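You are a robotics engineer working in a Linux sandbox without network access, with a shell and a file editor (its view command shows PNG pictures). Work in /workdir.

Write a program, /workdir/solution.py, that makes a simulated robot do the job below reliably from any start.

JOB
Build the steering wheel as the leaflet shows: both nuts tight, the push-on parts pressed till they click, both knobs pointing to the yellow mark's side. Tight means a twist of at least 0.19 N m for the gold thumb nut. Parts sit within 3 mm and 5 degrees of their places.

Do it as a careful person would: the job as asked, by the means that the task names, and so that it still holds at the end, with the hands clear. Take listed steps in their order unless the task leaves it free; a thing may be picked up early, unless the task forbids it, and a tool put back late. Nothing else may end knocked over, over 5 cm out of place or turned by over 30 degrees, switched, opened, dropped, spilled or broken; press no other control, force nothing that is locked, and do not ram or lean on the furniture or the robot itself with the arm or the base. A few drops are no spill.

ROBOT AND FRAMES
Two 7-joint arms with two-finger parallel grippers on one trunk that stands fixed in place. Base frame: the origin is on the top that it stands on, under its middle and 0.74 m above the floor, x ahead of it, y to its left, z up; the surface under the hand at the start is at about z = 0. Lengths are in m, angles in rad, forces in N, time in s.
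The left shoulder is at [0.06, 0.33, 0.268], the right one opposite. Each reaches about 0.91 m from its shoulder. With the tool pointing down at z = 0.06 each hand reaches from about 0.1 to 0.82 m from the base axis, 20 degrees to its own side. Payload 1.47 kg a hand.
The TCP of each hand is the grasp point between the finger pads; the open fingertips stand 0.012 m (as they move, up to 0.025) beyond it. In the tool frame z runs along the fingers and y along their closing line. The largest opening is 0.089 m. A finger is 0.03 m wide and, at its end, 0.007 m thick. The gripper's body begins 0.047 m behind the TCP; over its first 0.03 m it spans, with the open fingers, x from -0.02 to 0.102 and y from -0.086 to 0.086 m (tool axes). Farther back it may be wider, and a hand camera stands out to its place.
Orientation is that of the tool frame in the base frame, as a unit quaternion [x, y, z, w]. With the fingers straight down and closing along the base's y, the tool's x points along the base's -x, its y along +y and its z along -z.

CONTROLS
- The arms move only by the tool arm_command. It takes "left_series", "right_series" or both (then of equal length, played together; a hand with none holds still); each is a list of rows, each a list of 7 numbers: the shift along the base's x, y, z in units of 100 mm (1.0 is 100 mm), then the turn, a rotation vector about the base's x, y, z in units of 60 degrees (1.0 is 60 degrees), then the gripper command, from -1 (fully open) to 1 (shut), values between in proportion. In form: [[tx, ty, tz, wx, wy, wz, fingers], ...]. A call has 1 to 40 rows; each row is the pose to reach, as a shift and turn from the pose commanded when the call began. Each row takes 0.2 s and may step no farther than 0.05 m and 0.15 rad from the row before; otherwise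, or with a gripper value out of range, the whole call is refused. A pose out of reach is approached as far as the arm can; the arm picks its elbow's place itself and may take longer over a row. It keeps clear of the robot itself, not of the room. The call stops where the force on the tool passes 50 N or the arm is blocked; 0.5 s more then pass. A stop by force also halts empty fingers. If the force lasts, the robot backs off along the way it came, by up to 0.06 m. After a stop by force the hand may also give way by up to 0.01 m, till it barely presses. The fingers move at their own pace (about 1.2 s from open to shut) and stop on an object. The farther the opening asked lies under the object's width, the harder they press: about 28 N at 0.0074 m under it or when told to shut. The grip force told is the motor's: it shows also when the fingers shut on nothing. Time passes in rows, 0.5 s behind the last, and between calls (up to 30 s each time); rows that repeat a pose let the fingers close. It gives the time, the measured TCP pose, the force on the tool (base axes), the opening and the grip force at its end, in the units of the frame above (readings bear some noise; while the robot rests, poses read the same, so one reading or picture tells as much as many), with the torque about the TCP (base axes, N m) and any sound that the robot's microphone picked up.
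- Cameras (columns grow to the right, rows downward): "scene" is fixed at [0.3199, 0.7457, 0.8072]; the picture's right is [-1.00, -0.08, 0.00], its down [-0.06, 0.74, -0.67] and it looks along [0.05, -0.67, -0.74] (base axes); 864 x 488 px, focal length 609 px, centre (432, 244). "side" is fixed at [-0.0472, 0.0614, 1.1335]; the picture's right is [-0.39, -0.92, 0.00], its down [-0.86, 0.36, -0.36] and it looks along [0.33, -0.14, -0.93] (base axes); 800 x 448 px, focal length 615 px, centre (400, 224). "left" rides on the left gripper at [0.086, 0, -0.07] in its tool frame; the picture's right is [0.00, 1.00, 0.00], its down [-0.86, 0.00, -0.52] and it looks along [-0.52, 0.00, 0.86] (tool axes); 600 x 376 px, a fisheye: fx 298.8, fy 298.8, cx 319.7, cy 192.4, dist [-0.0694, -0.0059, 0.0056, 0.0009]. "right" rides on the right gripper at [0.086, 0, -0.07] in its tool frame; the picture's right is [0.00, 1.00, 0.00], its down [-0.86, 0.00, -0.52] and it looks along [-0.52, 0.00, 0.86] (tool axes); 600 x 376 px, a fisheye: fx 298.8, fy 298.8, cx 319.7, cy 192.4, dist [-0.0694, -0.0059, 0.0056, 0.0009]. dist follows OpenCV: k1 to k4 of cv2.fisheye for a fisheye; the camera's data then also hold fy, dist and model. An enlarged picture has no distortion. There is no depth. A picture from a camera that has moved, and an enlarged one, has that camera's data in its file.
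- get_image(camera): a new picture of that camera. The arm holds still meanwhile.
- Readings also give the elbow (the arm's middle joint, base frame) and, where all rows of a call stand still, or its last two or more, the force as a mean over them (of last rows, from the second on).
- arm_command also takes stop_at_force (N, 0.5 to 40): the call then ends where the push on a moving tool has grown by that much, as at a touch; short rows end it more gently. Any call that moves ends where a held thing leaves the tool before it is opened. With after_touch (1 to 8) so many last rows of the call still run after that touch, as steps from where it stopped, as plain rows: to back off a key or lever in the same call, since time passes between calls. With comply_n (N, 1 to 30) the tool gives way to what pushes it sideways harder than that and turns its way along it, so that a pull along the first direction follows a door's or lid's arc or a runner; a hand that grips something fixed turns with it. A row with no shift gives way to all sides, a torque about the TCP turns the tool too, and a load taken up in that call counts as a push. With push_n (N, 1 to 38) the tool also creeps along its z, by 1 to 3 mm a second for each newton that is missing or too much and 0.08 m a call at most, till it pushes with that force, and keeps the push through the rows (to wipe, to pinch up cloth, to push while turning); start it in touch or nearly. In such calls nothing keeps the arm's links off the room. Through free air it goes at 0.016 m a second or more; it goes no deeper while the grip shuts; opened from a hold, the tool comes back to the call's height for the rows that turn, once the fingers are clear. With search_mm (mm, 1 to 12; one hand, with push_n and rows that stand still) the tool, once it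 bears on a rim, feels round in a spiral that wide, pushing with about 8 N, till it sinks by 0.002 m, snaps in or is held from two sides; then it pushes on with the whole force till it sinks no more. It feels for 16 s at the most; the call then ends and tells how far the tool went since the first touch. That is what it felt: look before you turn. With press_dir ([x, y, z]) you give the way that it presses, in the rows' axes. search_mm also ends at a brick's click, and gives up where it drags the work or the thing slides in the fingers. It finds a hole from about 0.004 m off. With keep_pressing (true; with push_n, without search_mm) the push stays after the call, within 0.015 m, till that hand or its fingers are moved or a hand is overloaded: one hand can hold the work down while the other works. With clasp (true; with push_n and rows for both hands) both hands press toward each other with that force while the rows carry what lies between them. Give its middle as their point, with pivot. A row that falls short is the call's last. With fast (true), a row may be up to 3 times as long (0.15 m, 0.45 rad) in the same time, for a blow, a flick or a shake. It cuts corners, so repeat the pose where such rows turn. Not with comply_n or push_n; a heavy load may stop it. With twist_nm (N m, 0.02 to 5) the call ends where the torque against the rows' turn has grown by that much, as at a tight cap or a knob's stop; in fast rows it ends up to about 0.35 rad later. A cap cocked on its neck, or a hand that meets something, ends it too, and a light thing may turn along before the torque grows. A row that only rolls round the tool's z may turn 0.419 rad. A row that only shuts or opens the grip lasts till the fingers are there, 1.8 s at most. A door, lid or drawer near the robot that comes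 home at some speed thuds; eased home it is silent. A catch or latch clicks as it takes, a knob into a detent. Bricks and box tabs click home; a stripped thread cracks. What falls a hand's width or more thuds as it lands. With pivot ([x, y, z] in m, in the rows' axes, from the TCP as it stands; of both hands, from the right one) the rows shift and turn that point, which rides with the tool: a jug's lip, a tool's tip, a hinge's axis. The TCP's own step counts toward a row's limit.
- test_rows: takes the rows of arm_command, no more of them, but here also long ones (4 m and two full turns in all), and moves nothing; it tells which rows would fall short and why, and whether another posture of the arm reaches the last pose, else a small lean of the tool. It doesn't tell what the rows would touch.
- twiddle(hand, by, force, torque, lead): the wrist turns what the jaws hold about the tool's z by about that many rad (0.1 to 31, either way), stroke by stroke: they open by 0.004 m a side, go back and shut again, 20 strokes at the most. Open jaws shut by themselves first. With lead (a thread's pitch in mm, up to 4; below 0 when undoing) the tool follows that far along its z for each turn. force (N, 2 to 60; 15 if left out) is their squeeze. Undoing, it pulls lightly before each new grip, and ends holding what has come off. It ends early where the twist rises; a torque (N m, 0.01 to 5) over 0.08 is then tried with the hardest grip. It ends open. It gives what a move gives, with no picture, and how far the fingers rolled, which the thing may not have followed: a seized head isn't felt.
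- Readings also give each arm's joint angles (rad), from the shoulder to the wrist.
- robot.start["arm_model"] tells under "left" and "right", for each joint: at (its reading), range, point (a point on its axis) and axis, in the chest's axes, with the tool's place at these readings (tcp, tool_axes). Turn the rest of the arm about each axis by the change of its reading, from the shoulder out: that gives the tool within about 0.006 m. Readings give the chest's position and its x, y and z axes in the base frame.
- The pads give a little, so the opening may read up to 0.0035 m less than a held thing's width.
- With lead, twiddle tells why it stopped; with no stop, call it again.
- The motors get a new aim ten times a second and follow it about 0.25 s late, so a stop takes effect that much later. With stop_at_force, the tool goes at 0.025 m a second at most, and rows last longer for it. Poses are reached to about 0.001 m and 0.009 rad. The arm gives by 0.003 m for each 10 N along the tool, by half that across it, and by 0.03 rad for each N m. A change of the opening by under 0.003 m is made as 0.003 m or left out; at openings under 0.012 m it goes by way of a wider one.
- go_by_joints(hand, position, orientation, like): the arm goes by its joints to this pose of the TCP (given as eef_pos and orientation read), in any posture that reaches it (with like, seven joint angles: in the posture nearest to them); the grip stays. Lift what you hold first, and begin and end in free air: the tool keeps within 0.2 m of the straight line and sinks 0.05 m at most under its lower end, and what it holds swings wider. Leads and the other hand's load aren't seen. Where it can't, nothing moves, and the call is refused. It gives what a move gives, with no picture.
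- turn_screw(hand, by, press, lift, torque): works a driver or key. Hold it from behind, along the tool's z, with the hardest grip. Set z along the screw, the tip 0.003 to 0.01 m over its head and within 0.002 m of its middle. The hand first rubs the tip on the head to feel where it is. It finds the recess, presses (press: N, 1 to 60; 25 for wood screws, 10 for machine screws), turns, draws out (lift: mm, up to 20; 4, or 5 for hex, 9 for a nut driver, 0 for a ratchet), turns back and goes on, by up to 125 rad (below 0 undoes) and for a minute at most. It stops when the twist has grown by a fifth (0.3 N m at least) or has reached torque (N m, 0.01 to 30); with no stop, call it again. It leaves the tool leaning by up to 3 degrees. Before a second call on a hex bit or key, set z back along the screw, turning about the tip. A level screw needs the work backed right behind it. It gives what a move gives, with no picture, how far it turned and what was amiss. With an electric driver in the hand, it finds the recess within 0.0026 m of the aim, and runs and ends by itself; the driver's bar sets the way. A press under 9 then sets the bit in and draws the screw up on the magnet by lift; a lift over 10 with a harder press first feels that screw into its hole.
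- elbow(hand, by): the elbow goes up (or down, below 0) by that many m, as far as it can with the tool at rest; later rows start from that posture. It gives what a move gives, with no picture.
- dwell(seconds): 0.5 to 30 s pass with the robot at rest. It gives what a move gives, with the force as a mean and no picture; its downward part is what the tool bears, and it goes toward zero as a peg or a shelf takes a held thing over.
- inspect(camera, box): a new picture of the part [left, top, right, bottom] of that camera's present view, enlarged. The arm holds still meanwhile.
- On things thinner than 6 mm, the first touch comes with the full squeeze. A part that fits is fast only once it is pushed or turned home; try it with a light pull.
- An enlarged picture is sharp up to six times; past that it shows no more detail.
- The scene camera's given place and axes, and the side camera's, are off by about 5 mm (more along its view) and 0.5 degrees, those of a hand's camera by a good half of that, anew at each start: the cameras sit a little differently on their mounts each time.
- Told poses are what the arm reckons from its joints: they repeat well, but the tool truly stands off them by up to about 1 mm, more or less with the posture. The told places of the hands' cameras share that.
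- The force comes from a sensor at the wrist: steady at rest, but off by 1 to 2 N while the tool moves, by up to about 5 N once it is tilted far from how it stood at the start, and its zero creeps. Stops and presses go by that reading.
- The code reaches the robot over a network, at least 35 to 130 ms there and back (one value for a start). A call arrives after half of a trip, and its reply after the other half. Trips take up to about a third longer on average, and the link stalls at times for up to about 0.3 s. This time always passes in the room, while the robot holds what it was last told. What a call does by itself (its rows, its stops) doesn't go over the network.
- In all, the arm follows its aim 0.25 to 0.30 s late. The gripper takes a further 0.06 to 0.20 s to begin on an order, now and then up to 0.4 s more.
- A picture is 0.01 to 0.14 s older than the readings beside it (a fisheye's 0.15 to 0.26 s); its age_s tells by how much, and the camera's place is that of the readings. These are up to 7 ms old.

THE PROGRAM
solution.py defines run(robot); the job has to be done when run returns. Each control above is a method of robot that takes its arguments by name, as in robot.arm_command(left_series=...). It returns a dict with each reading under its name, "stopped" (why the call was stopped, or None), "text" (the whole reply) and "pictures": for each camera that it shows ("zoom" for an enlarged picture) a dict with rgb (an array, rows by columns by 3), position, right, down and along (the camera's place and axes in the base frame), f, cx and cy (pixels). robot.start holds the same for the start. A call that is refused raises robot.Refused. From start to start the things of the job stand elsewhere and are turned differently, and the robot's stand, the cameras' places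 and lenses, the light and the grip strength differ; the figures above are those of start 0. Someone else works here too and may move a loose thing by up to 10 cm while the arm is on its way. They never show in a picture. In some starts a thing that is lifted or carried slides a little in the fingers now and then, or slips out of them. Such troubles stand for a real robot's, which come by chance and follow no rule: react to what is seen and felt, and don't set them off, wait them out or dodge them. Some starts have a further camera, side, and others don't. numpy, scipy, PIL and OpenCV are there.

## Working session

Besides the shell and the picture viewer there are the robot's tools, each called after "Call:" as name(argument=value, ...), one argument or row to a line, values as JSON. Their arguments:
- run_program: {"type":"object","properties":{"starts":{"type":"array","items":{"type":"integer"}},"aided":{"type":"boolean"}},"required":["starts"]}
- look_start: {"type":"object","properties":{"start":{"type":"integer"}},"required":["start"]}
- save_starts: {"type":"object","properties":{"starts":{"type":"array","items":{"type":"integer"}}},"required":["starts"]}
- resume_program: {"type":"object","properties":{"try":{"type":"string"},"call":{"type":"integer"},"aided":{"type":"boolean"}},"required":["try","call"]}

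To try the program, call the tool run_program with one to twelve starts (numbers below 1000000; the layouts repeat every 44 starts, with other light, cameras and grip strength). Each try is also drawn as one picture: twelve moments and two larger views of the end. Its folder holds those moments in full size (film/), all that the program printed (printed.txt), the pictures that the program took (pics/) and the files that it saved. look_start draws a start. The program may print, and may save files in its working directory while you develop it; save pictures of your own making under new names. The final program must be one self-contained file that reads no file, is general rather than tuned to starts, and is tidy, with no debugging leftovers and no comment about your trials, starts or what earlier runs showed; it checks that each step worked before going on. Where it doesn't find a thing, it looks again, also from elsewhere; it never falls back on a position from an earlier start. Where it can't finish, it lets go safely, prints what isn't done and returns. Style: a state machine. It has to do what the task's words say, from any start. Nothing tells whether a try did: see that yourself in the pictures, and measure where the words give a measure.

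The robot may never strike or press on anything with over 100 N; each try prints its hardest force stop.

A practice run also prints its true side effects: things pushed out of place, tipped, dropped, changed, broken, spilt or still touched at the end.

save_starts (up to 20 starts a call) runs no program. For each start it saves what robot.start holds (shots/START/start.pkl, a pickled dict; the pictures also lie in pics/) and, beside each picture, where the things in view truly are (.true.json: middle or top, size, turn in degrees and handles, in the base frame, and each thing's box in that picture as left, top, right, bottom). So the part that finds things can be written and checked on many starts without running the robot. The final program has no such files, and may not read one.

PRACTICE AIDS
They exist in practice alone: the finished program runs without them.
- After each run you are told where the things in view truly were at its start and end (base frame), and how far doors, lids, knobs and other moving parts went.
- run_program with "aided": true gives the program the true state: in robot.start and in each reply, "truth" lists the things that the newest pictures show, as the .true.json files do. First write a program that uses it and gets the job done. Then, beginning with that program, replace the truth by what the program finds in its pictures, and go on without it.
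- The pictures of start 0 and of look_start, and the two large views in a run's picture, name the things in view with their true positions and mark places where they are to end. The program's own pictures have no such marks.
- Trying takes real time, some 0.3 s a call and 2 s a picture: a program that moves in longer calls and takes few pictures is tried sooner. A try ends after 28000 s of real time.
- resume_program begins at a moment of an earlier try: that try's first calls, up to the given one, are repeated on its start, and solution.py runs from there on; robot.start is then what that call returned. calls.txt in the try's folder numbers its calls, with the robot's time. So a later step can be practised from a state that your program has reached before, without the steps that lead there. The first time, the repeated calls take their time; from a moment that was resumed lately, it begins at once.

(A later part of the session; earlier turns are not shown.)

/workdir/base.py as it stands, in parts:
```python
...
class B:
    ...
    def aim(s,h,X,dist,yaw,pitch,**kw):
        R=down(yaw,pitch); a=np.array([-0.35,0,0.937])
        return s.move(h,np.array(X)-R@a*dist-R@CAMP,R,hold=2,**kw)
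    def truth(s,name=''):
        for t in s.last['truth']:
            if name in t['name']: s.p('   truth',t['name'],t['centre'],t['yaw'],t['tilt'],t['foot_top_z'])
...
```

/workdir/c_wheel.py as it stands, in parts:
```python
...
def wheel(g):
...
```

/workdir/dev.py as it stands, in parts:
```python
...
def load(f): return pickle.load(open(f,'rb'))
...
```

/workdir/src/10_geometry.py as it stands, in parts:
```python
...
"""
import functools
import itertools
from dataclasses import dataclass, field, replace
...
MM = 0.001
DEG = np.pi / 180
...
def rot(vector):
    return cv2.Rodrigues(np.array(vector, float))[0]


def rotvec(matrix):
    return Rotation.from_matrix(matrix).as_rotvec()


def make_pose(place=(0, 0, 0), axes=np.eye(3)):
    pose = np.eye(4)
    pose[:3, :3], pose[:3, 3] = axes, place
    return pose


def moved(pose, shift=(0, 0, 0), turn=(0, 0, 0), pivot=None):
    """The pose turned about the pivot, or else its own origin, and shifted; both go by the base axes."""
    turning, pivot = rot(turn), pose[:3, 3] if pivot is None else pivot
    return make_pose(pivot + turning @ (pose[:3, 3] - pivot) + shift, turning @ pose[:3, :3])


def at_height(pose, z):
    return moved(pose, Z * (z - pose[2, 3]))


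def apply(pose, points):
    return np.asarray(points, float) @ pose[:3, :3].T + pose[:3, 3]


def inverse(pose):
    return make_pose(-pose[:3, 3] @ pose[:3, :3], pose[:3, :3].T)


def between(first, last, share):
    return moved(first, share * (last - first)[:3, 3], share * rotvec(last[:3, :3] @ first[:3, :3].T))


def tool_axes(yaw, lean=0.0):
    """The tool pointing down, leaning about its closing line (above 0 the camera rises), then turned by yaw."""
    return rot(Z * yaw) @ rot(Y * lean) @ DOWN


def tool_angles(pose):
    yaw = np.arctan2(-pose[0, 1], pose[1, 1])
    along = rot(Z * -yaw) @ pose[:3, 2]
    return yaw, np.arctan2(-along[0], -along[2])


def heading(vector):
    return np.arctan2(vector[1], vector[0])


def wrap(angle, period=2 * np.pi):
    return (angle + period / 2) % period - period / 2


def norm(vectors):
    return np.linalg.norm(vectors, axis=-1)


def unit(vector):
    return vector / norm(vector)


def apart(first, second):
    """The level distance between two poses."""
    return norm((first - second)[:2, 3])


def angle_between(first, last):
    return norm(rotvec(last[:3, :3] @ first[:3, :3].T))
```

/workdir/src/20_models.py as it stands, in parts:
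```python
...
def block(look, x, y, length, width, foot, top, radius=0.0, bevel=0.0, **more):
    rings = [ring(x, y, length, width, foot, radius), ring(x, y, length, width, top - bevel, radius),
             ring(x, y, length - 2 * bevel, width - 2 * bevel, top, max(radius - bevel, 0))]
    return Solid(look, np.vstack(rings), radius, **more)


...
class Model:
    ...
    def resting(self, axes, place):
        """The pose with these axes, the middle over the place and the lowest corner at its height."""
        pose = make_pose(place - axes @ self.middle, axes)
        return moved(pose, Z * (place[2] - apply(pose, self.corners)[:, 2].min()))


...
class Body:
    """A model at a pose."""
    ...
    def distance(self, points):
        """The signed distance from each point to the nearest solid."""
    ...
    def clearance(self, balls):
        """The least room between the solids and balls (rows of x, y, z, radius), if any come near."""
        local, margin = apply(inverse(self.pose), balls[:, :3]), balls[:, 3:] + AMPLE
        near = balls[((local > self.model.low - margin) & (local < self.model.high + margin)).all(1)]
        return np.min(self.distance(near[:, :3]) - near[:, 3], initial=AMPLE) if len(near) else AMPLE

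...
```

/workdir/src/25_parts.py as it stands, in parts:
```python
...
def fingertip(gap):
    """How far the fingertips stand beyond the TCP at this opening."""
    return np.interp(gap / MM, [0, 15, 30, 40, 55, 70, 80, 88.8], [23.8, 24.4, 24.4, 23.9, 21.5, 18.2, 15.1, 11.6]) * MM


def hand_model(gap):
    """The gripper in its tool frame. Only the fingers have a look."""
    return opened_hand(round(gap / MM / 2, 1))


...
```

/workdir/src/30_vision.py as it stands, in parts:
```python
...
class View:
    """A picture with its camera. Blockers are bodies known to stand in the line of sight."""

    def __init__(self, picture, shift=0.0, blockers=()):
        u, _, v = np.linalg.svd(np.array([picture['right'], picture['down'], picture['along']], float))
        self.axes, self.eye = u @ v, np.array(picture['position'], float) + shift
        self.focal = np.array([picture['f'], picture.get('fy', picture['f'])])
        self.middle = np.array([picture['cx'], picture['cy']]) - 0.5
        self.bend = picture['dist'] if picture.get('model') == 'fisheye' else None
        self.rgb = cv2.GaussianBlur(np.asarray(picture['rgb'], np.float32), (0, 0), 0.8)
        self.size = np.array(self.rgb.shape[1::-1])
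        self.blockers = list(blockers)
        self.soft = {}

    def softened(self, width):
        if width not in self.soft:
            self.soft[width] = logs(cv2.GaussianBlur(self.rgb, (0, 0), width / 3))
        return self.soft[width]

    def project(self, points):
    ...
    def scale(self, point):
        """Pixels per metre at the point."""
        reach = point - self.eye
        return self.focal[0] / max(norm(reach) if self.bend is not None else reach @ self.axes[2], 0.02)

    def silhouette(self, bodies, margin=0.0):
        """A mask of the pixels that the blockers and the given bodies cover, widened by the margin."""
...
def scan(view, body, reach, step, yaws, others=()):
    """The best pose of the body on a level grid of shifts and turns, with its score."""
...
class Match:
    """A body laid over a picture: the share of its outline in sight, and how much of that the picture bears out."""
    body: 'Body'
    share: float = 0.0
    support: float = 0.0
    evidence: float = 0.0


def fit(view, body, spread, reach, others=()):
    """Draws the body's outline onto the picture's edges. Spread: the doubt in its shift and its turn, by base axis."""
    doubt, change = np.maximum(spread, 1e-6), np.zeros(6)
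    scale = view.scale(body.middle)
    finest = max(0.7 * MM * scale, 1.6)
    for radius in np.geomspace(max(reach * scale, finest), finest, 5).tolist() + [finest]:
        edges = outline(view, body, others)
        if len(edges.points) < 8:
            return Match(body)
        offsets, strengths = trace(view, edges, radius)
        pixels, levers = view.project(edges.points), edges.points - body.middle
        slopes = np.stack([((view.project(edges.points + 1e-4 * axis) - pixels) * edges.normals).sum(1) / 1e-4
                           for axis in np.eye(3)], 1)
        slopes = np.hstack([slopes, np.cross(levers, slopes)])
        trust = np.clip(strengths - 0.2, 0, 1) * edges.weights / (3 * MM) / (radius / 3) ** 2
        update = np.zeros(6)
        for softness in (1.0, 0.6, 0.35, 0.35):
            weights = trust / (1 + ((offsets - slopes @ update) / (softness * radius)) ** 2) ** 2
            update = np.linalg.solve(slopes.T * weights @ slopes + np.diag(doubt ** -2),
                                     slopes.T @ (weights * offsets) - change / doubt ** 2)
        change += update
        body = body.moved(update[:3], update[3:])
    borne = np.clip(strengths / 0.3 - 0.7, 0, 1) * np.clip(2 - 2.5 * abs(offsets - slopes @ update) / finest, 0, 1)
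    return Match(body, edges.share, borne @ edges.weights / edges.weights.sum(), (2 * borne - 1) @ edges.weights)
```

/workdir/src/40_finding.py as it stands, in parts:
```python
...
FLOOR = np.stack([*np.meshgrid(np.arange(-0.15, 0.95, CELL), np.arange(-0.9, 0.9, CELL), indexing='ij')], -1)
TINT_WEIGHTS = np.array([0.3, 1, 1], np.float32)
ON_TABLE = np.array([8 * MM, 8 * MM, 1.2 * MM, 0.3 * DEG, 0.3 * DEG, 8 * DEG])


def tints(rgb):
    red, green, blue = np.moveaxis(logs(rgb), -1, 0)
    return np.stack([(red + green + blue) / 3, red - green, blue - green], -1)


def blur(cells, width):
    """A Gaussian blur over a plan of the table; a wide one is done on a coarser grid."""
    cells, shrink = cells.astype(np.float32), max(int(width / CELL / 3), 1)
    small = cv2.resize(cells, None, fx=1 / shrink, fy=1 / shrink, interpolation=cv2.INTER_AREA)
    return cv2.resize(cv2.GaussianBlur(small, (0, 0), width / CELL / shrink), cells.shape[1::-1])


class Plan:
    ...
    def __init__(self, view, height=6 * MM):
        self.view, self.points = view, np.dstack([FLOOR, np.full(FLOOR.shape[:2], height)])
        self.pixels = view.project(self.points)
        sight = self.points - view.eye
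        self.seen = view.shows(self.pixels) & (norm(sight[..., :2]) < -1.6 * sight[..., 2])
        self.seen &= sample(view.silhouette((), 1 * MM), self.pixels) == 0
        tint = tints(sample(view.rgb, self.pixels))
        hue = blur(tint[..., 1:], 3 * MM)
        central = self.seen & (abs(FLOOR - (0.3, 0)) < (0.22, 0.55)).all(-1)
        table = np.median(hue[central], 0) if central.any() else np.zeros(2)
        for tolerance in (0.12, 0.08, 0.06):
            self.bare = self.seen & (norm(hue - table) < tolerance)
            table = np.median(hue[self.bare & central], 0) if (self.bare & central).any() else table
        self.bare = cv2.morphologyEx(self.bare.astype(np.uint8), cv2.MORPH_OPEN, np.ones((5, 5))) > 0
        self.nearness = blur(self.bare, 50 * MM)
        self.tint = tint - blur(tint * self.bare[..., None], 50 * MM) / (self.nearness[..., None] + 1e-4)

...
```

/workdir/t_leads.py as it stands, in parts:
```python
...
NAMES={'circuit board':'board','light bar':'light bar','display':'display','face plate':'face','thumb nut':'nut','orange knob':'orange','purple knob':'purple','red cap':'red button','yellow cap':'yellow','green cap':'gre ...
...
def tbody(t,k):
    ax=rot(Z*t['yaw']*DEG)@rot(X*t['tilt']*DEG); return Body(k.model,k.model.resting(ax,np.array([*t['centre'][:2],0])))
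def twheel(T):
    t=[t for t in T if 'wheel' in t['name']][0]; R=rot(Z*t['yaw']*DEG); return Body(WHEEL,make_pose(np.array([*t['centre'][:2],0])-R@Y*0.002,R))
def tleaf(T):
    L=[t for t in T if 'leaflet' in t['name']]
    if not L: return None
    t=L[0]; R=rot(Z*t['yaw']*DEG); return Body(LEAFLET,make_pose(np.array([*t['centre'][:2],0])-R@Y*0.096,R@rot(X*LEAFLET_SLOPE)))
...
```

```bash
cd /workdir && python3 - <<'E'
p='src/10_geometry.py'; s=open(p).read()
s=s.replace("import functools\n","import copy\nimport enum\nimport functools\n")
open(p,'w').write(s)

p='src/30_vision.py'; s=open(p).read()
s=s.replace('''    def softened(self, width):''','''    def carried(self, motion):
        """The same camera after a rigid motion, to foresee what it would show."""
        other = copy.copy(self)
        other.eye, other.axes = apply(motion, self.eye), self.axes @ motion[:3, :3].T
        other.blockers = [body.at(motion @ body.pose) for body in self.blockers]
        return other

    def softened(self, width):''')
s=s.replace('''def fit(view, body, spread, reach, others=()):
    """Draws the body's outline onto the picture's edges. Spread: the doubt in its shift and its turn, by base axis."""
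    doubt, change = np.maximum(spread, 1e-6), np.zeros(6)
''','''def fit(view, body, spread, reach, others=(), axes=np.eye(3)):
    """Draws the body's outline onto the picture's edges. Spread: the doubt in its shift and turn along these axes."""
    doubt, change = np.maximum(spread, 1e-6), np.zeros(6)
''')
s=s.replace("slopes = np.hstack([slopes, np.cross(levers, slopes)])","slopes = np.hstack([slopes @ axes, np.cross(levers, slopes) @ axes])")
s=s.replace("body = body.moved(update[:3], update[3:])","body = body.moved(axes @ update[:3], axes @ update[3:])")
s=s.replace('''def __init__(self, picture, shift=0.0, blockers=()):''','''def __init__(self, picture, shift=0.0, blockers=(), table_hue=None):''')
s=s.replace("        self.blockers = list(blockers)\n","        self.blockers, self.table_hue = list(blockers), table_hue\n")
s=s.replace('''    evidence: float = 0.0

''','''    evidence: float = 0.0

    def holds(self, support=0.6, share=0.4):
        return self.support >= support and self.share >= share

''')
open(p,'w').write(s)

p='src/40_finding.py'; s=open(p).read()
a=s.index("        hue = blur("); b=s.index("        self.bare = cv2.morph")
s=s[:a]+'''        smooth = blur(tint, 3 * MM)
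        central = self.seen & (abs(FLOOR - (0.3, 0)) < (0.22, 0.55)).all(-1)
        typical, shading = np.median(smooth[central], 0), np.zeros(2)
        for tolerance in (0.12, 0.08, 0.07, 0.06):
            darker = np.clip(smooth[..., :1] - typical[0], -1, 0.2)
            self.bare = self.seen & (norm(smooth[..., 1:] - typical[1:] - darker * shading) < tolerance)
            values = smooth[self.bare & central]
            typical, spread = np.median(values, 0), np.cov(values.T)
            shading = spread[0, 1:] / spread[0, 0]
        self.table_hue = typical[1:]
'''+s[b:]
s=s.replace('''def tints(rgb):''','''def doubts(level, height, tilt, turn):
    """A spread for fit, from mm and degrees."""
    return np.array([level * MM, level * MM, height * MM, tilt * DEG, tilt * DEG, turn * DEG])


def tints(rgb):''').replace("ON_TABLE = np.array([8 * MM, 8 * MM, 1.2 * MM, 0.3 * DEG, 0.3 * DEG, 8 * DEG])\n","")
s+='''def hue_fits(view, kind, body):
    """Whether the picture has the kind's colour where the body lies."""
    inside = (view.silhouette([body]) > view.silhouette(()))
    if not inside.any():
        return False
    hue, wanted = np.median(tints(view.rgb[inside])[:, 1:], 0) - view.table_hue, np.array(kind.tint[1:])
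    strength = np.clip(hue @ wanted / (wanted @ wanted), 0.45, 1.6)
    return norm(hue - strength * wanted) < 0.1 + 0.22 * strength * norm(wanted)


def settle(view, body, reach, turn, others, spread=None):
    """The best match of a body that lies within reach and within a turn of where it is believed to lie."""
    step = max(body.model.span / 16, 1.5 * MM, 1.5 / view.scale(body.middle), reach / 14)
    count = int(turn * body.model.span / step / 1.3)
    body = scan(view, body, reach, step, np.linspace(-turn, turn, 2 * count + 1) if count else [0], others)
    spread = doubts(8, 1.2, 0.3, 8) if spread is None else spread
    return max((fit(view, body.moved(turn=Z * flip), spread, 1.3 * step, others) for flip in (0, HALF)[:1 + (turn >= HALF)]),
               key=lambda match: match.evidence)


def recognise(view, kind, place, reach, others):
    """The best match of the kind near the place, in whichever way it rests there."""
    matches = []
    for rest in kind.rests:
        body = Body(kind.model, kind.model.resting(rot(rest), place))
        turns = kind.period > 0 or abs(body.pose[2, 2]) < 0.9
        matches.append(settle(view, body, reach, HALF if turns else 0, others))
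    return max(matches, key=lambda match: match.evidence)


'''
open(p,'w').write(s)
E
cat > src/50_arm.py <<'E'
# ---------------------------------------------------------------- the arms

WIDEST = 0.0888
ROW_TURN = 0.14
BRISK, CAREFUL, GENTLE, CREEP = 0.045, 0.03, 0.012, 0.002


class Dropped(Exception):
    """The held part has left the fingers."""


class Blocked(Exception):
    """A move met something, fell short or has no free way."""


class Chain:
    """An arm's kinematics. Postures are sought with the elbow up, in the upright plane through the shoulder."""

    def __init__(self, start, side, tool):
        model, chest = start['arm_model'][side], np.array(start['chest axes'])
        self.zero, self.limits, self.tool = np.array(model['at']), np.array(model['range']), tool
        self.axes = np.array([unit(axis) for axis in np.array(model['axis']) @ chest])
        self.points = np.array(model['point']) @ chest + start['chest position']
        self.shoulder = self.points[0]

    def frames(self, joints):
        """The tool's pose, and each joint's axis and a point on it."""
        turning, shift, axes, points = np.eye(3), np.zeros(3), [], []
        for axis, point, angle in zip(self.axes, self.points, joints - self.zero):
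            axes.append(turning @ axis)
            points.append(turning @ point + shift)
            turning = turning @ rot(axis * angle)
            shift = points[-1] - turning @ point
        return make_pose(shift, turning) @ self.tool, np.array(axes), np.array(points)

    def solve(self, pose):
        """The joint angles for a pose, or None where it lies too near a joint's limit or out of reach."""
        wrist = pose[:3, 3] - 0.25 * pose[:3, 2] - self.shoulder
        if norm(wrist) > 0.72:
            return None
        roll = wrap(tool_angles(pose)[0] - heading(wrist) - np.pi) * np.sign(self.axes[6, 2])
        joints, free = np.array([heading(wrist) * np.sign(self.axes[0, 2]), 0, 0, 1.8, 0, 1.3, roll]), [0, 1, 3, 4, 5, 6]
        for _ in range(30):
            tool, axes, points = self.frames(joints)
            error = np.r_[(pose - tool)[:3, 3], 0.3 * cv2.Rodrigues(pose[:3, :3] @ tool[:3, :3].T)[0][:, 0]]
            if norm(error) < 1e-4:
                joints[6] = wrap(joints[6])
                return joints if self.leeway(joints) > 0 else None
            slopes = np.c_[np.cross(axes, tool[:3, 3] - points), 0.3 * axes][free].T
            step = np.linalg.solve(slopes.T @ slopes + 1e-4 * np.eye(6), slopes.T @ error)
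            joints[free] += step * min(1, 0.5 / abs(step).max())
        return None

    def leeway(self, joints):
        """How far the joints are from their limits and from the stretched arm, less a margin."""
        room = np.minimum(joints - self.limits[:, 0], self.limits[:, 1] - joints) - (0.3, 0.1, 0, 0.05, 0.3, 0.1, 0.3)
        return min(room.min(), joints[3] - 0.72)

    def balls(self, joints, whole=False):
        """Balls round the wrist and the forearm; if whole, round the upper arm and the hand too."""
        tool, axes, points = self.frames(joints)
        wrist, flange, back = points[4], points[6], -tool[:3, 2]
        forearm = axes[4] * np.sign(axes[4] @ (points[3] - wrist))
        balls = [(*(wrist + forearm * run), 0.055) for run in np.arange(0, 0.35, 0.055)]
        balls += [(*(flange + back * run), 0.048) for run in (0.03, 0.07, 0.11)]
        if whole:
            balls += [(*point, 0.065) for point in np.linspace(points[1], points[3], 5)]
            balls += [(*apply(tool, point), 0.075) for point in ((0, 0.02, -0.04), (0, -0.02, -0.04), (0.05, 0, -0.1))]
        return np.array(balls)


class Arm:
    """One arm with its gripper and camera. Both arms share the robot's latest readings."""

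    def __init__(self, robot, readings, side):
        self.robot, self.readings, self.side = robot, readings, side
        self.aim, self.opening = self.pose, self.gap
        self.chain = Chain(robot.start, side, self.pose)
        self.lens = View(robot.start['pictures'][side], blockers=[self.hand]).carried(inverse(self.pose))
        self.eye_error, self.table_hue, self.load = np.zeros(3), None, None

    @property
    def pose(self):
        axes = Rotation.from_quat(self.readings[f'{self.side}_orientation']).as_matrix()
        return make_pose(self.readings[f'{self.side}_eef_pos'], axes)

    @property
    def gap(self):
        return self.readings[f'{self.side}_finger_gap']

    @property
    def joints(self):
        return np.array(self.readings[f'{self.side}_joint angles'])

    @property
    def hand(self):
        return Body(hand_model(self.gap), self.pose)

    @property
    def held(self):
        """The load, which is kept in the tool frame, as it stands in the base frame."""
        return self.load.at(self.pose @ self.load.pose)

    def call(self, control, **arguments):
        reply = getattr(self.robot, control)(**arguments)
        self.readings.update(reply)
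        return reply

    def rows(self, poses):
        fingers = np.clip(1 - 2 * self.opening / WIDEST, -1, 1)
        rows = [(*(pose - self.aim)[:3, 3] * 10, *rotvec(pose[:3, :3] @ self.aim[:3, :3].T) / (60 * DEG), fingers)
                for pose in poses]
        return {f'{self.side}_series': np.array(rows).tolist()}

    def reaches(self, poses):
        return 'every row is in reach' in self.robot.test_rows(**self.rows(poses))['text']

    def command(self, poses, **feel):
        """One call of rows. Unless it goes by feel, it has to arrive."""
        reply = self.call('arm_command', **self.rows(poses), **feel)
        miss = max(norm((self.pose - poses[-1])[:3, 3]), 0.1 * angle_between(self.pose, poses[-1]))
        self.aim = self.pose if reply['stopped'] or 'push_n' in feel or miss > 2 * MM else poses[-1]
        if self.load and (self.gap < 6 * MM or 'left the tool' in (reply['stopped'] or '')):
            raise Dropped
        if not feel and (reply['stopped'] or miss > 14 * MM):
            raise Blocked
        return reply

    def follow(self, poses, step=BRISK, settle=0, **feel):
        """Goes through the poses along straight lines, in rows no longer than step."""
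        rows, last = [], self.aim
        for pose in poses:
            count = int(max(norm((pose - last)[:3, 3]) / step, angle_between(last, pose) / ROW_TURN)) + 1
            rows += [between(last, pose, (row + 1) / count) for row in range(count)]
            last = pose
        rows += [last] * settle
        while True:
            count = len(list(itertools.takewhile(lambda row: angle_between(self.aim, row) < 3, rows[:40])))
            reply, rows = self.command(rows[:count], **feel), rows[count:]
            if not rows or reply['stopped']:
                return reply

    def move(self, pose, step=BRISK, settle=0):
        self.follow([pose], step, settle)

    def rise(self, height, step=CAREFUL, settle=0):
        self.move(moved(self.aim, Z * height), step, settle)

    def touch(self, pose, force=3, step=CREEP):
        """Goes toward the pose until it meets something; tells whether it did."""
        return bool(self.follow([pose], step, stop_at_force=force)['stopped'])

    def push(self, force, **feel):
        return self.command([self.aim] * 3, push_n=force, press_dir=[0, 0, -1], **feel)

    def grip(self, opening):
        if abs(opening - self.opening) > 1 * MM:
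            self.opening = opening
            self.command([self.aim])

    def release(self, spare=7 * MM):
        self.load = None
        self.grip(min(self.gap + spare, WIDEST))

    def straighten(self, joints):
        """Brings the elbow back to the planned posture where it has wandered off."""
        if abs(self.joints - joints).max() > 0.3:
            self.call('go_by_joints', hand=self.side, position=self.aim[:3, 3].tolist(), like=joints.tolist(),
                      orientation=Rotation.from_matrix(self.aim[:3, :3]).as_quat().tolist())
            self.aim = self.pose

    def twiddle(self, **arguments):
        self.load = None
        reply = self.call('twiddle', hand=self.side, **arguments)
        self.aim, self.opening = self.pose, self.gap
        return reply

    def view(self, picture):
        return View(picture, self.pose[:3, :3] @ self.eye_error, [self.hand], self.table_hue)

    def look(self):
        return self.view(self.robot.get_image(camera=self.side)['pictures'][self.side])

    def zoom(self, point, radius):
        """An enlarged picture of what lies within the radius round the point."""
        lens = self.lens.carried(self.pose)
        half = int(np.clip(radius * lens.scale(point), 50, lens.size.min() // 2))
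        middle = np.clip(lens.project(point), half, lens.size - half).astype(int)
        box = [*(middle - half).tolist(), *(middle + half).tolist()]
        return self.view(self.robot.inspect(camera=self.side, box=box)['pictures']['zoom'])

    def calibrate(self):
        """Measures how the camera really sits on its mount, from where it shows the open fingers."""
        self.grip(0.055)
        self.command([self.aim] * 2)
        view = self.zoom(apply(self.pose, Z * 0.008), 0.07)
        view.blockers = []
        match = fit(view, self.hand, doubts(4, 4, 0.01, 0.01), 5 * MM, axes=self.pose[:3, :3])
        if match.holds(0.4, 0.2):
            self.eye_error -= apply(inverse(self.pose), match.body.pose[:3, 3])


E
cat > src/55_world.py <<'E'
# ---------------------------------------------------------------- what is known of the room

@dataclass(eq=False)
class Part:
    kind: Kind
    body: Body = None           # None while it isn't known where it lies
    seat: tuple = None          # set once it is fast on the wheel
    failed: list = field(default_factory=list)      # grasps that didn't work, as poses of the tool


@functools.lru_cache(maxsize=None)
def hand_balls(millimetres):
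    """The gripper's skin at an opening, as balls in the tool frame: bare at the fingers, padded behind them."""
    skin = hand_model(millimetres * MM).skin
    return np.c_[skin, np.where(skin[:, 2] > -0.03, 0, 4 * MM)]


def placed(balls, pose):
    return np.c_[apply(pose, balls[:, :3]), balls[:, 3]]


class World:
    def __init__(self):
        self.parts = [Part(kind) for kind in KINDS for _ in kind.seats]
        self.stand = Body(STAND, np.eye(4))
        self.wheel = self.leaflet = self.walls = self.extent = None
        self.bare = np.zeros(FLOOR.shape[:2], bool)

    def seat_pose(self, kind, seat, turn=0.0):
        return self.wheel.pose @ make_pose(np.array([*seat, kind.foot]) * MM, rot(Z * turn))

    def missing(self, kind):
        return [part for part in self.parts if part.kind is kind and not part.body and not part.seat]

    def assembly(self):
        mounted = [Body(part.kind.model, self.seat_pose(part.kind, part.seat)) for part in self.parts if part.seat]
        return [self.wheel, *mounted] if self.wheel else []

    def bodies(self, without=None):
        """All that is known to stand on the table."""
        loose = [part.body for part in self.parts if part.body and part is not without]
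        return [*self.assembly(), *loose, self.stand] + [self.leaflet] * bool(self.leaflet)

    def obstacles(self, without=None):
        return self.bodies(without) + [self.walls] * bool(self.walls)

    def add_table(self, bare):
        """Widens the known table top, which lies square to the wheel. Walls may stand behind it and near its ends."""
        self.bare |= bare
        if self.wheel:
            frame = at_height(self.wheel.pose, 0)
            cells = apply(inverse(frame), np.c_[FLOOR[self.bare], np.zeros(self.bare.sum())])
            low, high = np.percentile(cells[:, :2], [0.1, 99.9], axis=0)
            self.extent = (inverse(frame), low, high)
            left, right, back = (low[0] - 0.13) / MM, (high[0] + 0.13) / MM, high[1] / MM
            self.walls = Body(Model(block(None, 0, back + 200, 3000, 400, 0, 2000),
                                    *[block(None, x, 0, 400, 3000, 0, 2000) for x in (left - 200, right + 200)]), frame)

    def on_table(self, points, margin=0.0):
        frame, low, high = self.extent
        local = apply(frame, points)[..., :2]
        return ((local > low + margin) & (local < high - margin)).all(-1)


E
cat > src/60_planner.py <<'E'
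# ---------------------------------------------------------------- planning

HOVER = 0.09                # a hand looks at a part from this far above its grasp
PAD = 14.8 * MM             # half a finger's width
TIP_ROOM = 2 * MM           # between a fingertip and what the part lies on
LEAST_ROOM = 1 * MM


@dataclass
class Grasp:
    """How one arm takes a part, and where it lets go of it: on its seat, or on a free spot of the table."""
    arm: Arm
    grip: np.ndarray        # the tool in the part's frame
    opening: float
    goal: np.ndarray        # the tool where it lets go
    turn: float             # the part's turn on its seat; None on the table
    cost: float


def grip_pose(pinch, closing, swing, slide, depth):
    """The tool in the part's frame, swung about its closing line, with the fingertips at depth past the pinch."""
    axes = tool_axes(closing - np.pi / 2, swing)
    return make_pose(np.array(pinch.middle) * MM + axes @ (slide, 0, depth - fingertip(pinch.width * MM)), axes)


def closings(part):
    """The headings, in the part's frame, of the closing lines that can be used on it as it lies."""
    pinch, up = part.kind.pinch, part.body.pose[2, :3]
    if pinch.closing is None and abs(up[2]) > 0.95:
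        return np.arange(0, FULL, 15 * DEG)
    first = heading(up) + np.pi / 2 if pinch.closing is None else pinch.closing
    return np.array([first, first + HALF])


def fit_pad(kind, closing, swing, downs):
    """The slide and depth at which swung fingers cover most of the pinch and clear the floors that lie in these
    directions of the part's frame, and how deep the pinch then lies inside the pads."""
    pinch, axes = kind.pinch, tool_axes(closing - np.pi / 2, swing)
    middle, level = np.array(pinch.middle) * MM, tool_axes(closing - np.pi / 2)
    slides, depths = np.arange(-12, 13, 2) * MM, np.full(13, 8 * MM)
    for down in downs:
        floor = ((kind.model.corners - middle) @ down).max() if not pinch.ledge else middle[2] - pinch.ledge * MM
        across, sideways, along = down @ axes
        corner = slides * across + PAD * abs(across) + (pinch.width / 2 + 14) * MM * abs(sideways)
        depths = np.minimum(depths, (floor - TIP_ROOM - corner) / along)
    grid = np.linspace(-MM, MM, 7)
    patch = np.array([(u * pinch.patch[0], 0, v * pinch.patch[1]) for u in grid for v in grid]) @ level.T @ axes
    inside = np.minimum(PAD - abs(patch[:, 0] - slides[:, None]), depths[:, None] - patch[:, 2])
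    best = (np.clip(inside, 0, 5 * MM).mean(1) - 1e-3 * abs(slides)).argmax()
    return slides[best], depths[best], inside[best].max()


class Planner:
    def __init__(self, world, arms):
        self.world, self.arms = world, arms

    def other(self, arm):
        return self.arms[1 - self.arms.index(arm)]

    @staticmethod
    def arm_body(arm, joints):
        balls = arm.chain.balls(joints, whole=True) / MM
        return Body(Model(*[block(None, x, y, 2 * r, 2 * r, z - r, z + r, r) for x, y, z, r in balls]), np.eye(4))

    def parking(self, arm):
        """Where an idle arm waits: drawn in, and swung outward as far as the room allows."""
        for swing in np.sign(arm.chain.shoulder[1]) * np.array([60, 45, 30, 15, 0]) * DEG:
            pose = at_height(make_pose(arm.chain.shoulder + rot(Z * swing) @ X * 0.25, tool_axes(swing + HALF)), 0.3)
            if self.world.walls and self.world.walls.distance(pose[:3, 3]) > 0.14:
                break
        return pose

    def surroundings(self, arm, without=None):
        idle = self.other(arm)
        return self.world.obstacles(without) + [self.arm_body(idle, idle.chain.solve(self.parking(idle)))]

    # Single poses

    def station(self, arm, pose, gaps, obstacles, load=None):
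        """Whether the hand can come straight down to the pose: the cost, the best of the gaps and the joints."""
        if not 0.08 < norm(pose[:2, 3] - arm.chain.shoulder[:2]) < 0.9:
            return None
        near = [body for body in obstacles if body.distance(pose[:3, 3]) < 0.32]
        heights = np.array([0, 8, 16, 28, 42, 60, 90]) * MM
        rated = []
        for gap in gaps:
            balls = placed(hand_balls(round(gap / MM)), pose)
            room = (balls[:, 2] - balls[:, 3])[balls[:, 3] > 0].min()
            for height in heights:
                if room >= LEAST_ROOM:
                    room = min(room, *[body.clearance(balls + (0, 0, height, 0)) for body in near], AMPLE)
            rated.append((crowding(room) + 25 * (gaps[0] - gap), room, gap))
            if room > 6 * MM:
                break
        cost, room, gap = min(rated)
        if room < LEAST_ROOM:
            return None
        if load:
            skin = np.c_[apply(load.pose, load.model.skin), np.zeros(len(load.model.skin))]
            if any(body.clearance(skin + (0, 0, height, 0)) < -2.5 * MM for height in heights[1:] for body in near):
                return None
        low = arm.chain.solve(pose)
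        high = None if low is None else arm.chain.solve(moved(pose, Z * HOVER))
        if high is None or abs(high - low).max() > 1:
            return None
        room = min(body.clearance(arm.chain.balls(joints)) for joints in (low, high) for body in obstacles)
        if room < LEAST_ROOM:
            return None
        strain = max(0, 0.4 - min(arm.chain.leeway(low), arm.chain.leeway(high)))
        return cost + crowding(room) + 2 * strain, gap, high

    def pickup(self, arm, part, grip, obstacles):
        pose = part.body.pose @ grip
        gaps = [part.kind.pinch.width * MM + 2 * side for side in np.array([8, 5, 3]) * MM]
        found = self.station(arm, pose, gaps, obstacles, part.body)
        repeats = sum(norm((pose - tried)[:3, 3]) < 0.03 and angle_between(pose, tried) < 25 * DEG for tried in part.failed)
        return found and (found[0] + 1.5 * repeats, *found[1:])

    # Whole moves

    def mounting(self, part, seat):
        """The best way to take the part as it lies and set it on its seat with the tool upright, or None."""
        kind, pinch = part.kind, part.kind.pinch
        if part.body.tilt > 40 * DEG:
            return None
        slides = [0] if kind.fastening == 'screw' else [0, -8 * MM, 8 * MM]
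        styles = sorted((80 * abs(slide) + 0.4 * rank, slide, tip) for slide in slides for rank, tip in enumerate(pinch.tips))
        obstacles = {arm: self.surroundings(arm, part) for arm in self.arms}
        best = None
        for (extra, slide, tip), arm in itertools.product(styles, self.arms):
            if best and best.cost <= extra:
                break
            arrivals = {}
            for closing in closings(part):
                grip = grip_pose(pinch, closing, 0, slide, (pinch.middle[2] - tip) * MM)
                turns = np.arange(0, FULL, kind.period) if kind.period else np.arange(0, FULL, 30 * DEG) - closing
                goals = {}
                for turn in turns:
                    key, goal = round(wrap(closing + turn) / DEG), self.world.seat_pose(kind, seat, turn) @ grip
                    if key not in arrivals:
                        arrivals[key] = self.station(arm, goal, [(pinch.width + 7) * MM], obstacles[arm])
                    if arrivals[key]:
                        goals[turn] = (goal, *arrivals[key])
                start = goals and self.pickup(arm, part, grip, obstacles[arm])
                for turn, (goal, cost, _, joints) in goals.items() if start else ():
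                    cost += extra + start[0] + 0.15 * abs(joints - start[2]).max() + 0.05 * abs(joints[6])
                    cost += norm(goal[:2, 3] - arm.chain.shoulder[:2]) + (kind.blob > 50) * abs(np.sin(closing - pinch.closing if pinch.closing else 0))
                    if not best or cost < best.cost:
                        best = Grasp(arm, grip, start[1], goal, turn, cost)
        return best

    def free_spots(self, arm, part):
        """Places on the table, well clear of all else and handy for the arm, the nearest to the part first."""
        points = np.c_[FLOOR[::10, ::10].reshape(-1, 2), np.zeros(FLOOR[::10, ::10].size // 2)]
        reach = norm(points[:, :2] - arm.chain.shoulder[:2])
        points = points[(reach > 0.27) & (reach < 0.56) & self.world.on_table(points, 0.07 + part.kind.model.span)]
        room = np.min([body.distance(points + Z * 0.01) for body in self.world.obstacles(part)], 0) - part.kind.model.span
        costs = norm(points - part.body.middle) + 6 * np.maximum(0.08 - room, 0)
        spots = []
        for point in points[room > 0.02][costs[room > 0.02].argsort()]:
            if all(norm(point - spot) > 0.06 for spot in spots):
                spots.append(point)
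        return spots[:6]

    def shifting(self, part, seat):
        """A way to lay the part down elsewhere, nearer to upright, so that it can be taken better; or None."""
        options = []
        for closing in closings(part):
            level, down = tool_axes(closing - np.pi / 2), -part.body.pose[2, :3]
            if abs(down @ level[:, 1]) > 0.6:
                continue
            lies = -np.arctan2(down @ -level[:, 0], down @ level[:, 2]) * -1
            for extra, ends in self.endings(part.kind, level, lies):
                floors = [down, tool_axes(closing - np.pi / 2, ends)[:, 2]]
                for lean in np.arange(-35, 61, 5 if abs(wrap(lies - ends)) > 0.7 else 15) * DEG + 5 * DEG * (abs(wrap(lies - ends)) <= 0.7):
                    last_lean = wrap(lies + lean - ends)
                    if -36 * DEG < last_lean < 61 * DEG:
                        slide, depth, bite = fit_pad(part.kind, closing, lies + lean, floors)
                        if bite > 2.5 * MM:
                            cost = extra + 300 * max(7 * MM - bite, 0) + 0.5 * max(abs(lean), abs(last_lean))
                            options.append((cost, grip_pose(part.kind.pinch, closing, lies + lean, slide, depth), last_lean, ends))
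        obstacles = {arm: self.surroundings(arm, part) for arm in self.arms}
        starts = []
        for (cost, grip, last_lean, ends), arm in itertools.product(sorted(options, key=lambda option: option[0]), self.arms):
            if len(starts) > 5 and cost > min(start[0] for start in starts):
                break
            start = self.pickup(arm, part, grip, obstacles[arm])
            if start:
                starts.append((cost + start[0], arm, grip, last_lean, ends, *start[1:]))
        for cost, arm, grip, last_lean, ends, opening, joints in sorted(starts, key=lambda start: start[0])[:12]:
            goal = self.landing(arm, part, seat, grip, last_lean, abs(ends) < 40 * DEG, obstacles[arm])
            if goal is not None:
                return Grasp(arm, grip, opening, goal, None, cost)
        return None

    @staticmethod
    def endings(kind, level, lies):
        """The tilts about the closing line at which a part may be let go, each with a cost: it need not be turned all
        the way to its next rest, for it falls onto that by itself."""
        if abs(lies) < 40 * DEG:
            return [(0, 0.0)]
        across, height = np.ptp(kind.model.corners @ level, axis=0)[::2]
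        if abs(lies) < 135 * DEG:
            short = np.sign(lies) * 0.5 * np.arctan2(across, height)
            return [(0, 0.0), (0.3, short / 2), (0.7, short), (3, lies)]
        short = 0.5 * np.arctan2(height, across)
        return [(cost, side * (np.pi / 2 + share * short)) for side in (-1, 1)
                for cost, share in ((0, 0), (0.3, 1), (0.9, 1.6))] + [(3, np.pi)]

    def landing(self, arm, part, seat, grip, lean, upright, obstacles):
        """The tool's pose for letting go on a free spot; an upright part must be mountable from there."""
        model, yaw = part.kind.model, tool_angles(part.body.pose @ grip)[0]
        for spot in self.free_spots(arm, part):
            choices = []
            for turn in np.arange(-HALF, HALF, 30 * DEG):
                body = Body(model, model.resting(tool_axes(yaw + turn, lean) @ grip[:3, :3].T, spot))
                found = self.station(arm, body.pose @ grip, [(part.kind.pinch.width + 10) * MM], obstacles)
                if found:
                    choices.append((found[0] + 0.15 * abs(turn), body))
            for _, body in sorted(choices, key=lambda choice: choice[0])[:3]:
                level = rot(Z * heading(body.pose[:3, 0]))
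                if not upright or self.mounting_from(part, seat, Body(model, model.resting(level, spot))):
                    return body.pose @ grip
        return None

    def mounting_from(self, part, seat, body):
        real, part.body = part.body, body
        grasp = self.mounting(part, seat)
        part.body = real
        return grasp

    def best(self, part, seat):
        direct = self.mounting(part, seat)
        return direct if direct and direct.cost < 4 else self.shifting(part, seat) or direct

    # Ways through the air

    def route(self, arm, goal, without=None):
        """Poses from the arm's aim to the goal: a swing of the joints, raised wherever something is in the way."""
        idle = self.other(arm)
        obstacles = self.world.obstacles(without) + [self.arm_body(idle, idle.joints)]
        balls = hand_balls(round(arm.gap / MM))[::3]
        if arm.load:
            skin = apply(arm.load.pose, arm.load.model.skin)
            balls = np.vstack([balls, np.c_[skin, np.zeros(len(skin))][::1 + len(skin) // 300]])
        ends = [arm.aim, goal]
        for drawn_in in ((), (0,), (1,), (0, 1)):
            stops = [ends[0], *[self.drawn_in(arm, ends[end]) for end in drawn_in], ends[1]]
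            joints = [arm.chain.solve(pose) for pose in stops]
            joints[0] = arm.joints if joints[0] is None else joints[0]
            if all(angles is not None for angles in joints):
                path = [np.linspace(a, b, int(abs((b - a) * (2, 2, 1, 2, 1, 1, 1)).max() / 0.12) + 2)[1:]
                        for a, b in zip(joints, joints[1:])]
                poses = self.raised(arm, np.vstack(path), goal, balls, obstacles)
                if poses:
                    return poses
        raise Blocked

    @staticmethod
    def drawn_in(arm, pose):
        """A pose on the way to or from this one, at an easy reach and with the tool upright."""
        outward = (pose[:3, 3] - arm.chain.shoulder) * (1, 1, 0)
        yaw = heading(outward) + HALF + np.clip(wrap(tool_angles(pose)[0] - heading(outward) - HALF), -2.4, 2.4)
        return at_height(make_pose(arm.chain.shoulder + 0.3 * unit(outward), tool_axes(yaw)), max(pose[2, 3], 0.16))

    @staticmethod
    def raised(arm, path, goal, balls, obstacles):
        """The path's poses, each as low as keeps it clear and no lower than the lower end; None if there is no room."""
        poses = [arm.chain.frames(joints)[0] for joints in path[:-1]] + [goal]
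        lowest, heights = min(arm.aim[2, 3], goal[2, 3]), []
        for joints, pose in zip(path[:-1], poses):
            hand, limb = placed(balls, pose), arm.chain.balls(joints)
            for height in np.arange(lowest if arm.load else pose[2, 3], 0.45, 0.015):
                lift = (0, 0, height - pose[2, 3], 0)
                if (hand + lift)[:, 2].min() > 0.02 and all(
                        body.clearance(hand + lift) >= 9 * MM and body.clearance(limb + lift) > 0 for body in obstacles):
                    heights.append(height)
                    break
            else:
                return None
        heights = np.array([arm.aim[2, 3], *heights, goal[2, 3]])
        inner = np.r_[-1, heights[1:-1], -1]
        heights = np.max([heights, np.roll(inner, 1), np.roll(inner, -1)], 0)
        runs = np.cumsum([0] + [apart(a, b) + 0.03 * angle_between(a, b) for a, b in zip([arm.aim] + poses, poses)])
        heights = (heights[None, :] - 1.5 * abs(runs[:, None] - runs)).max(1)
        return [at_height(pose, height) for pose, height in zip([arm.aim] + poses, heights)] + [goal]


def crowding(room):
    return 2 * (1 - np.clip(room / AMPLE, 0, 1)) ** 3


E
cat > t_plan.py <<'E'
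from t_leads import *
class Fake:
    def __init__(s,st): s.start=st
def setup(s):
    st=load(f'shots/{s}/start.pkl'); T=truth(s); w=World(); w.wheel=twheel(T); w.leaflet=tleaf(T)
    loc=apply(inverse(w.wheel.pose),np.dstack([FLOOR,FLOOR[...,0]*0])); w.add_table((abs(loc[...,0])<.65)&(abs(loc[...,1])<.415))
    for k in KINDS:
        for p,t in zip(w.missing(k),[t for t in T if NAMES[k.name] in t['name']]): p.body=tbody(t,k)
    rd=dict(st); r=Fake(st); arms=[Arm(r,rd,h) for h in('left','right')]
    return w,arms,Planner(w,arms)
def desc(g,p):
    P=p.body.pose@g.grip; y,l=tool_angles(P); y2,l2=tool_angles(g.goal)
    return f"{g.arm.side[0]} c{g.cost:.1f} op{(g.opening*1e3-p.kind.pinch.width)/2:.0f} d{norm(P[:2,3]-g.arm.chain.shoulder[:2]):.2f} lean {l/DEG:.0f}>{l2/DEG:.0f}"
if __name__=='__main__':
  for s in map(int,sys.argv[1:]):
    w,arms,pl=setup(s); t0=time.time(); out=[]
    for k in KINDS:
        for seat in k.seats:
            p=min([p for p in w.parts if p.kind is k and not p.seat],key=lambda p:apart(p.body.pose,w.seat_pose(k,seat)))
            for it in range(3):
                t1=time.time(); g=pl.best(p,seat); dt=time.time()-t1
                if not g: out.append(f'\n   NONE {k.name} {p.body.middle} {dt:.1f}s'); break
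                if g.turn is not None:
                    if g.cost>3 or dt>6 or len(sys.argv)==2: out.append(f'\n   mount {k.name} {desc(g,p)} {dt:.1f}s')
                    break
                out.append(f'\n   shift {k.name} {p.body.middle} {desc(g,p)} {dt:.1f}s')
                P=g.goal@inverse(g.grip); b=Body(k.model,P)
                if b.tilt<40*DEG: P=k.model.resting(rot(Z*heading(P[:3,0])),b.middle*(1,1,0))
                p.body=Body(k.model,P)
            p.seat=seat; p.body=None
    print(s,'%.0fs'%(time.time()-t0),*out,flush=True)
E
python3 t_plan.py 0
```

```text
0 63s 
   NONE circuit board [0.41 0.31 0.01] 7.5s 
   NONE light bar [ 0.48 -0.04  0.01] 0.1s 
   mount display r c2.1 op8 d0.57 lean -0>-0 0.4s 
   NONE face plate [ 0.4  -0.34  0.01] 5.1s 
   mount thumb nut r c0.6 op8 d0.49 lean -0>-0 1.1s 
   mount thumb nut l c1.0 op8 d0.69 lean -0>-0 1.2s 
   shift orange knob [ 0.21 -0.48  0.01] r c0.3 op8 d0.22 lean -30>-30 5.8s 
   mount orange knob r c1.7 op8 d0.27 lean -0>-0 1.7s 
   mount purple knob r c0.9 op8 d0.51 lean -0>-0 2.1s 
   shift red cap [ 0.16 -0.38  0.01] l c0.5 op8 d0.71 lean 45>45 12.1s 
   mount red cap l c1.0 op8 d0.54 lean -0>-0 5.7s 
   mount yellow cap r c1.1 op8 d0.35 lean -0>-0 3.4s 
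   mount green cap l c1.2 op8 d0.51 lean -0>-0 6.5s 
   mount blue cap l c1.1 op8 d0.48 lean -0>-0 8.5s 
   mount hand grip l c1.4 op5 d0.52 lean -0>-0 1.0s 
   mount hand grip r c1.0 op8 d0.53 lean -0>-0 0.6s
```

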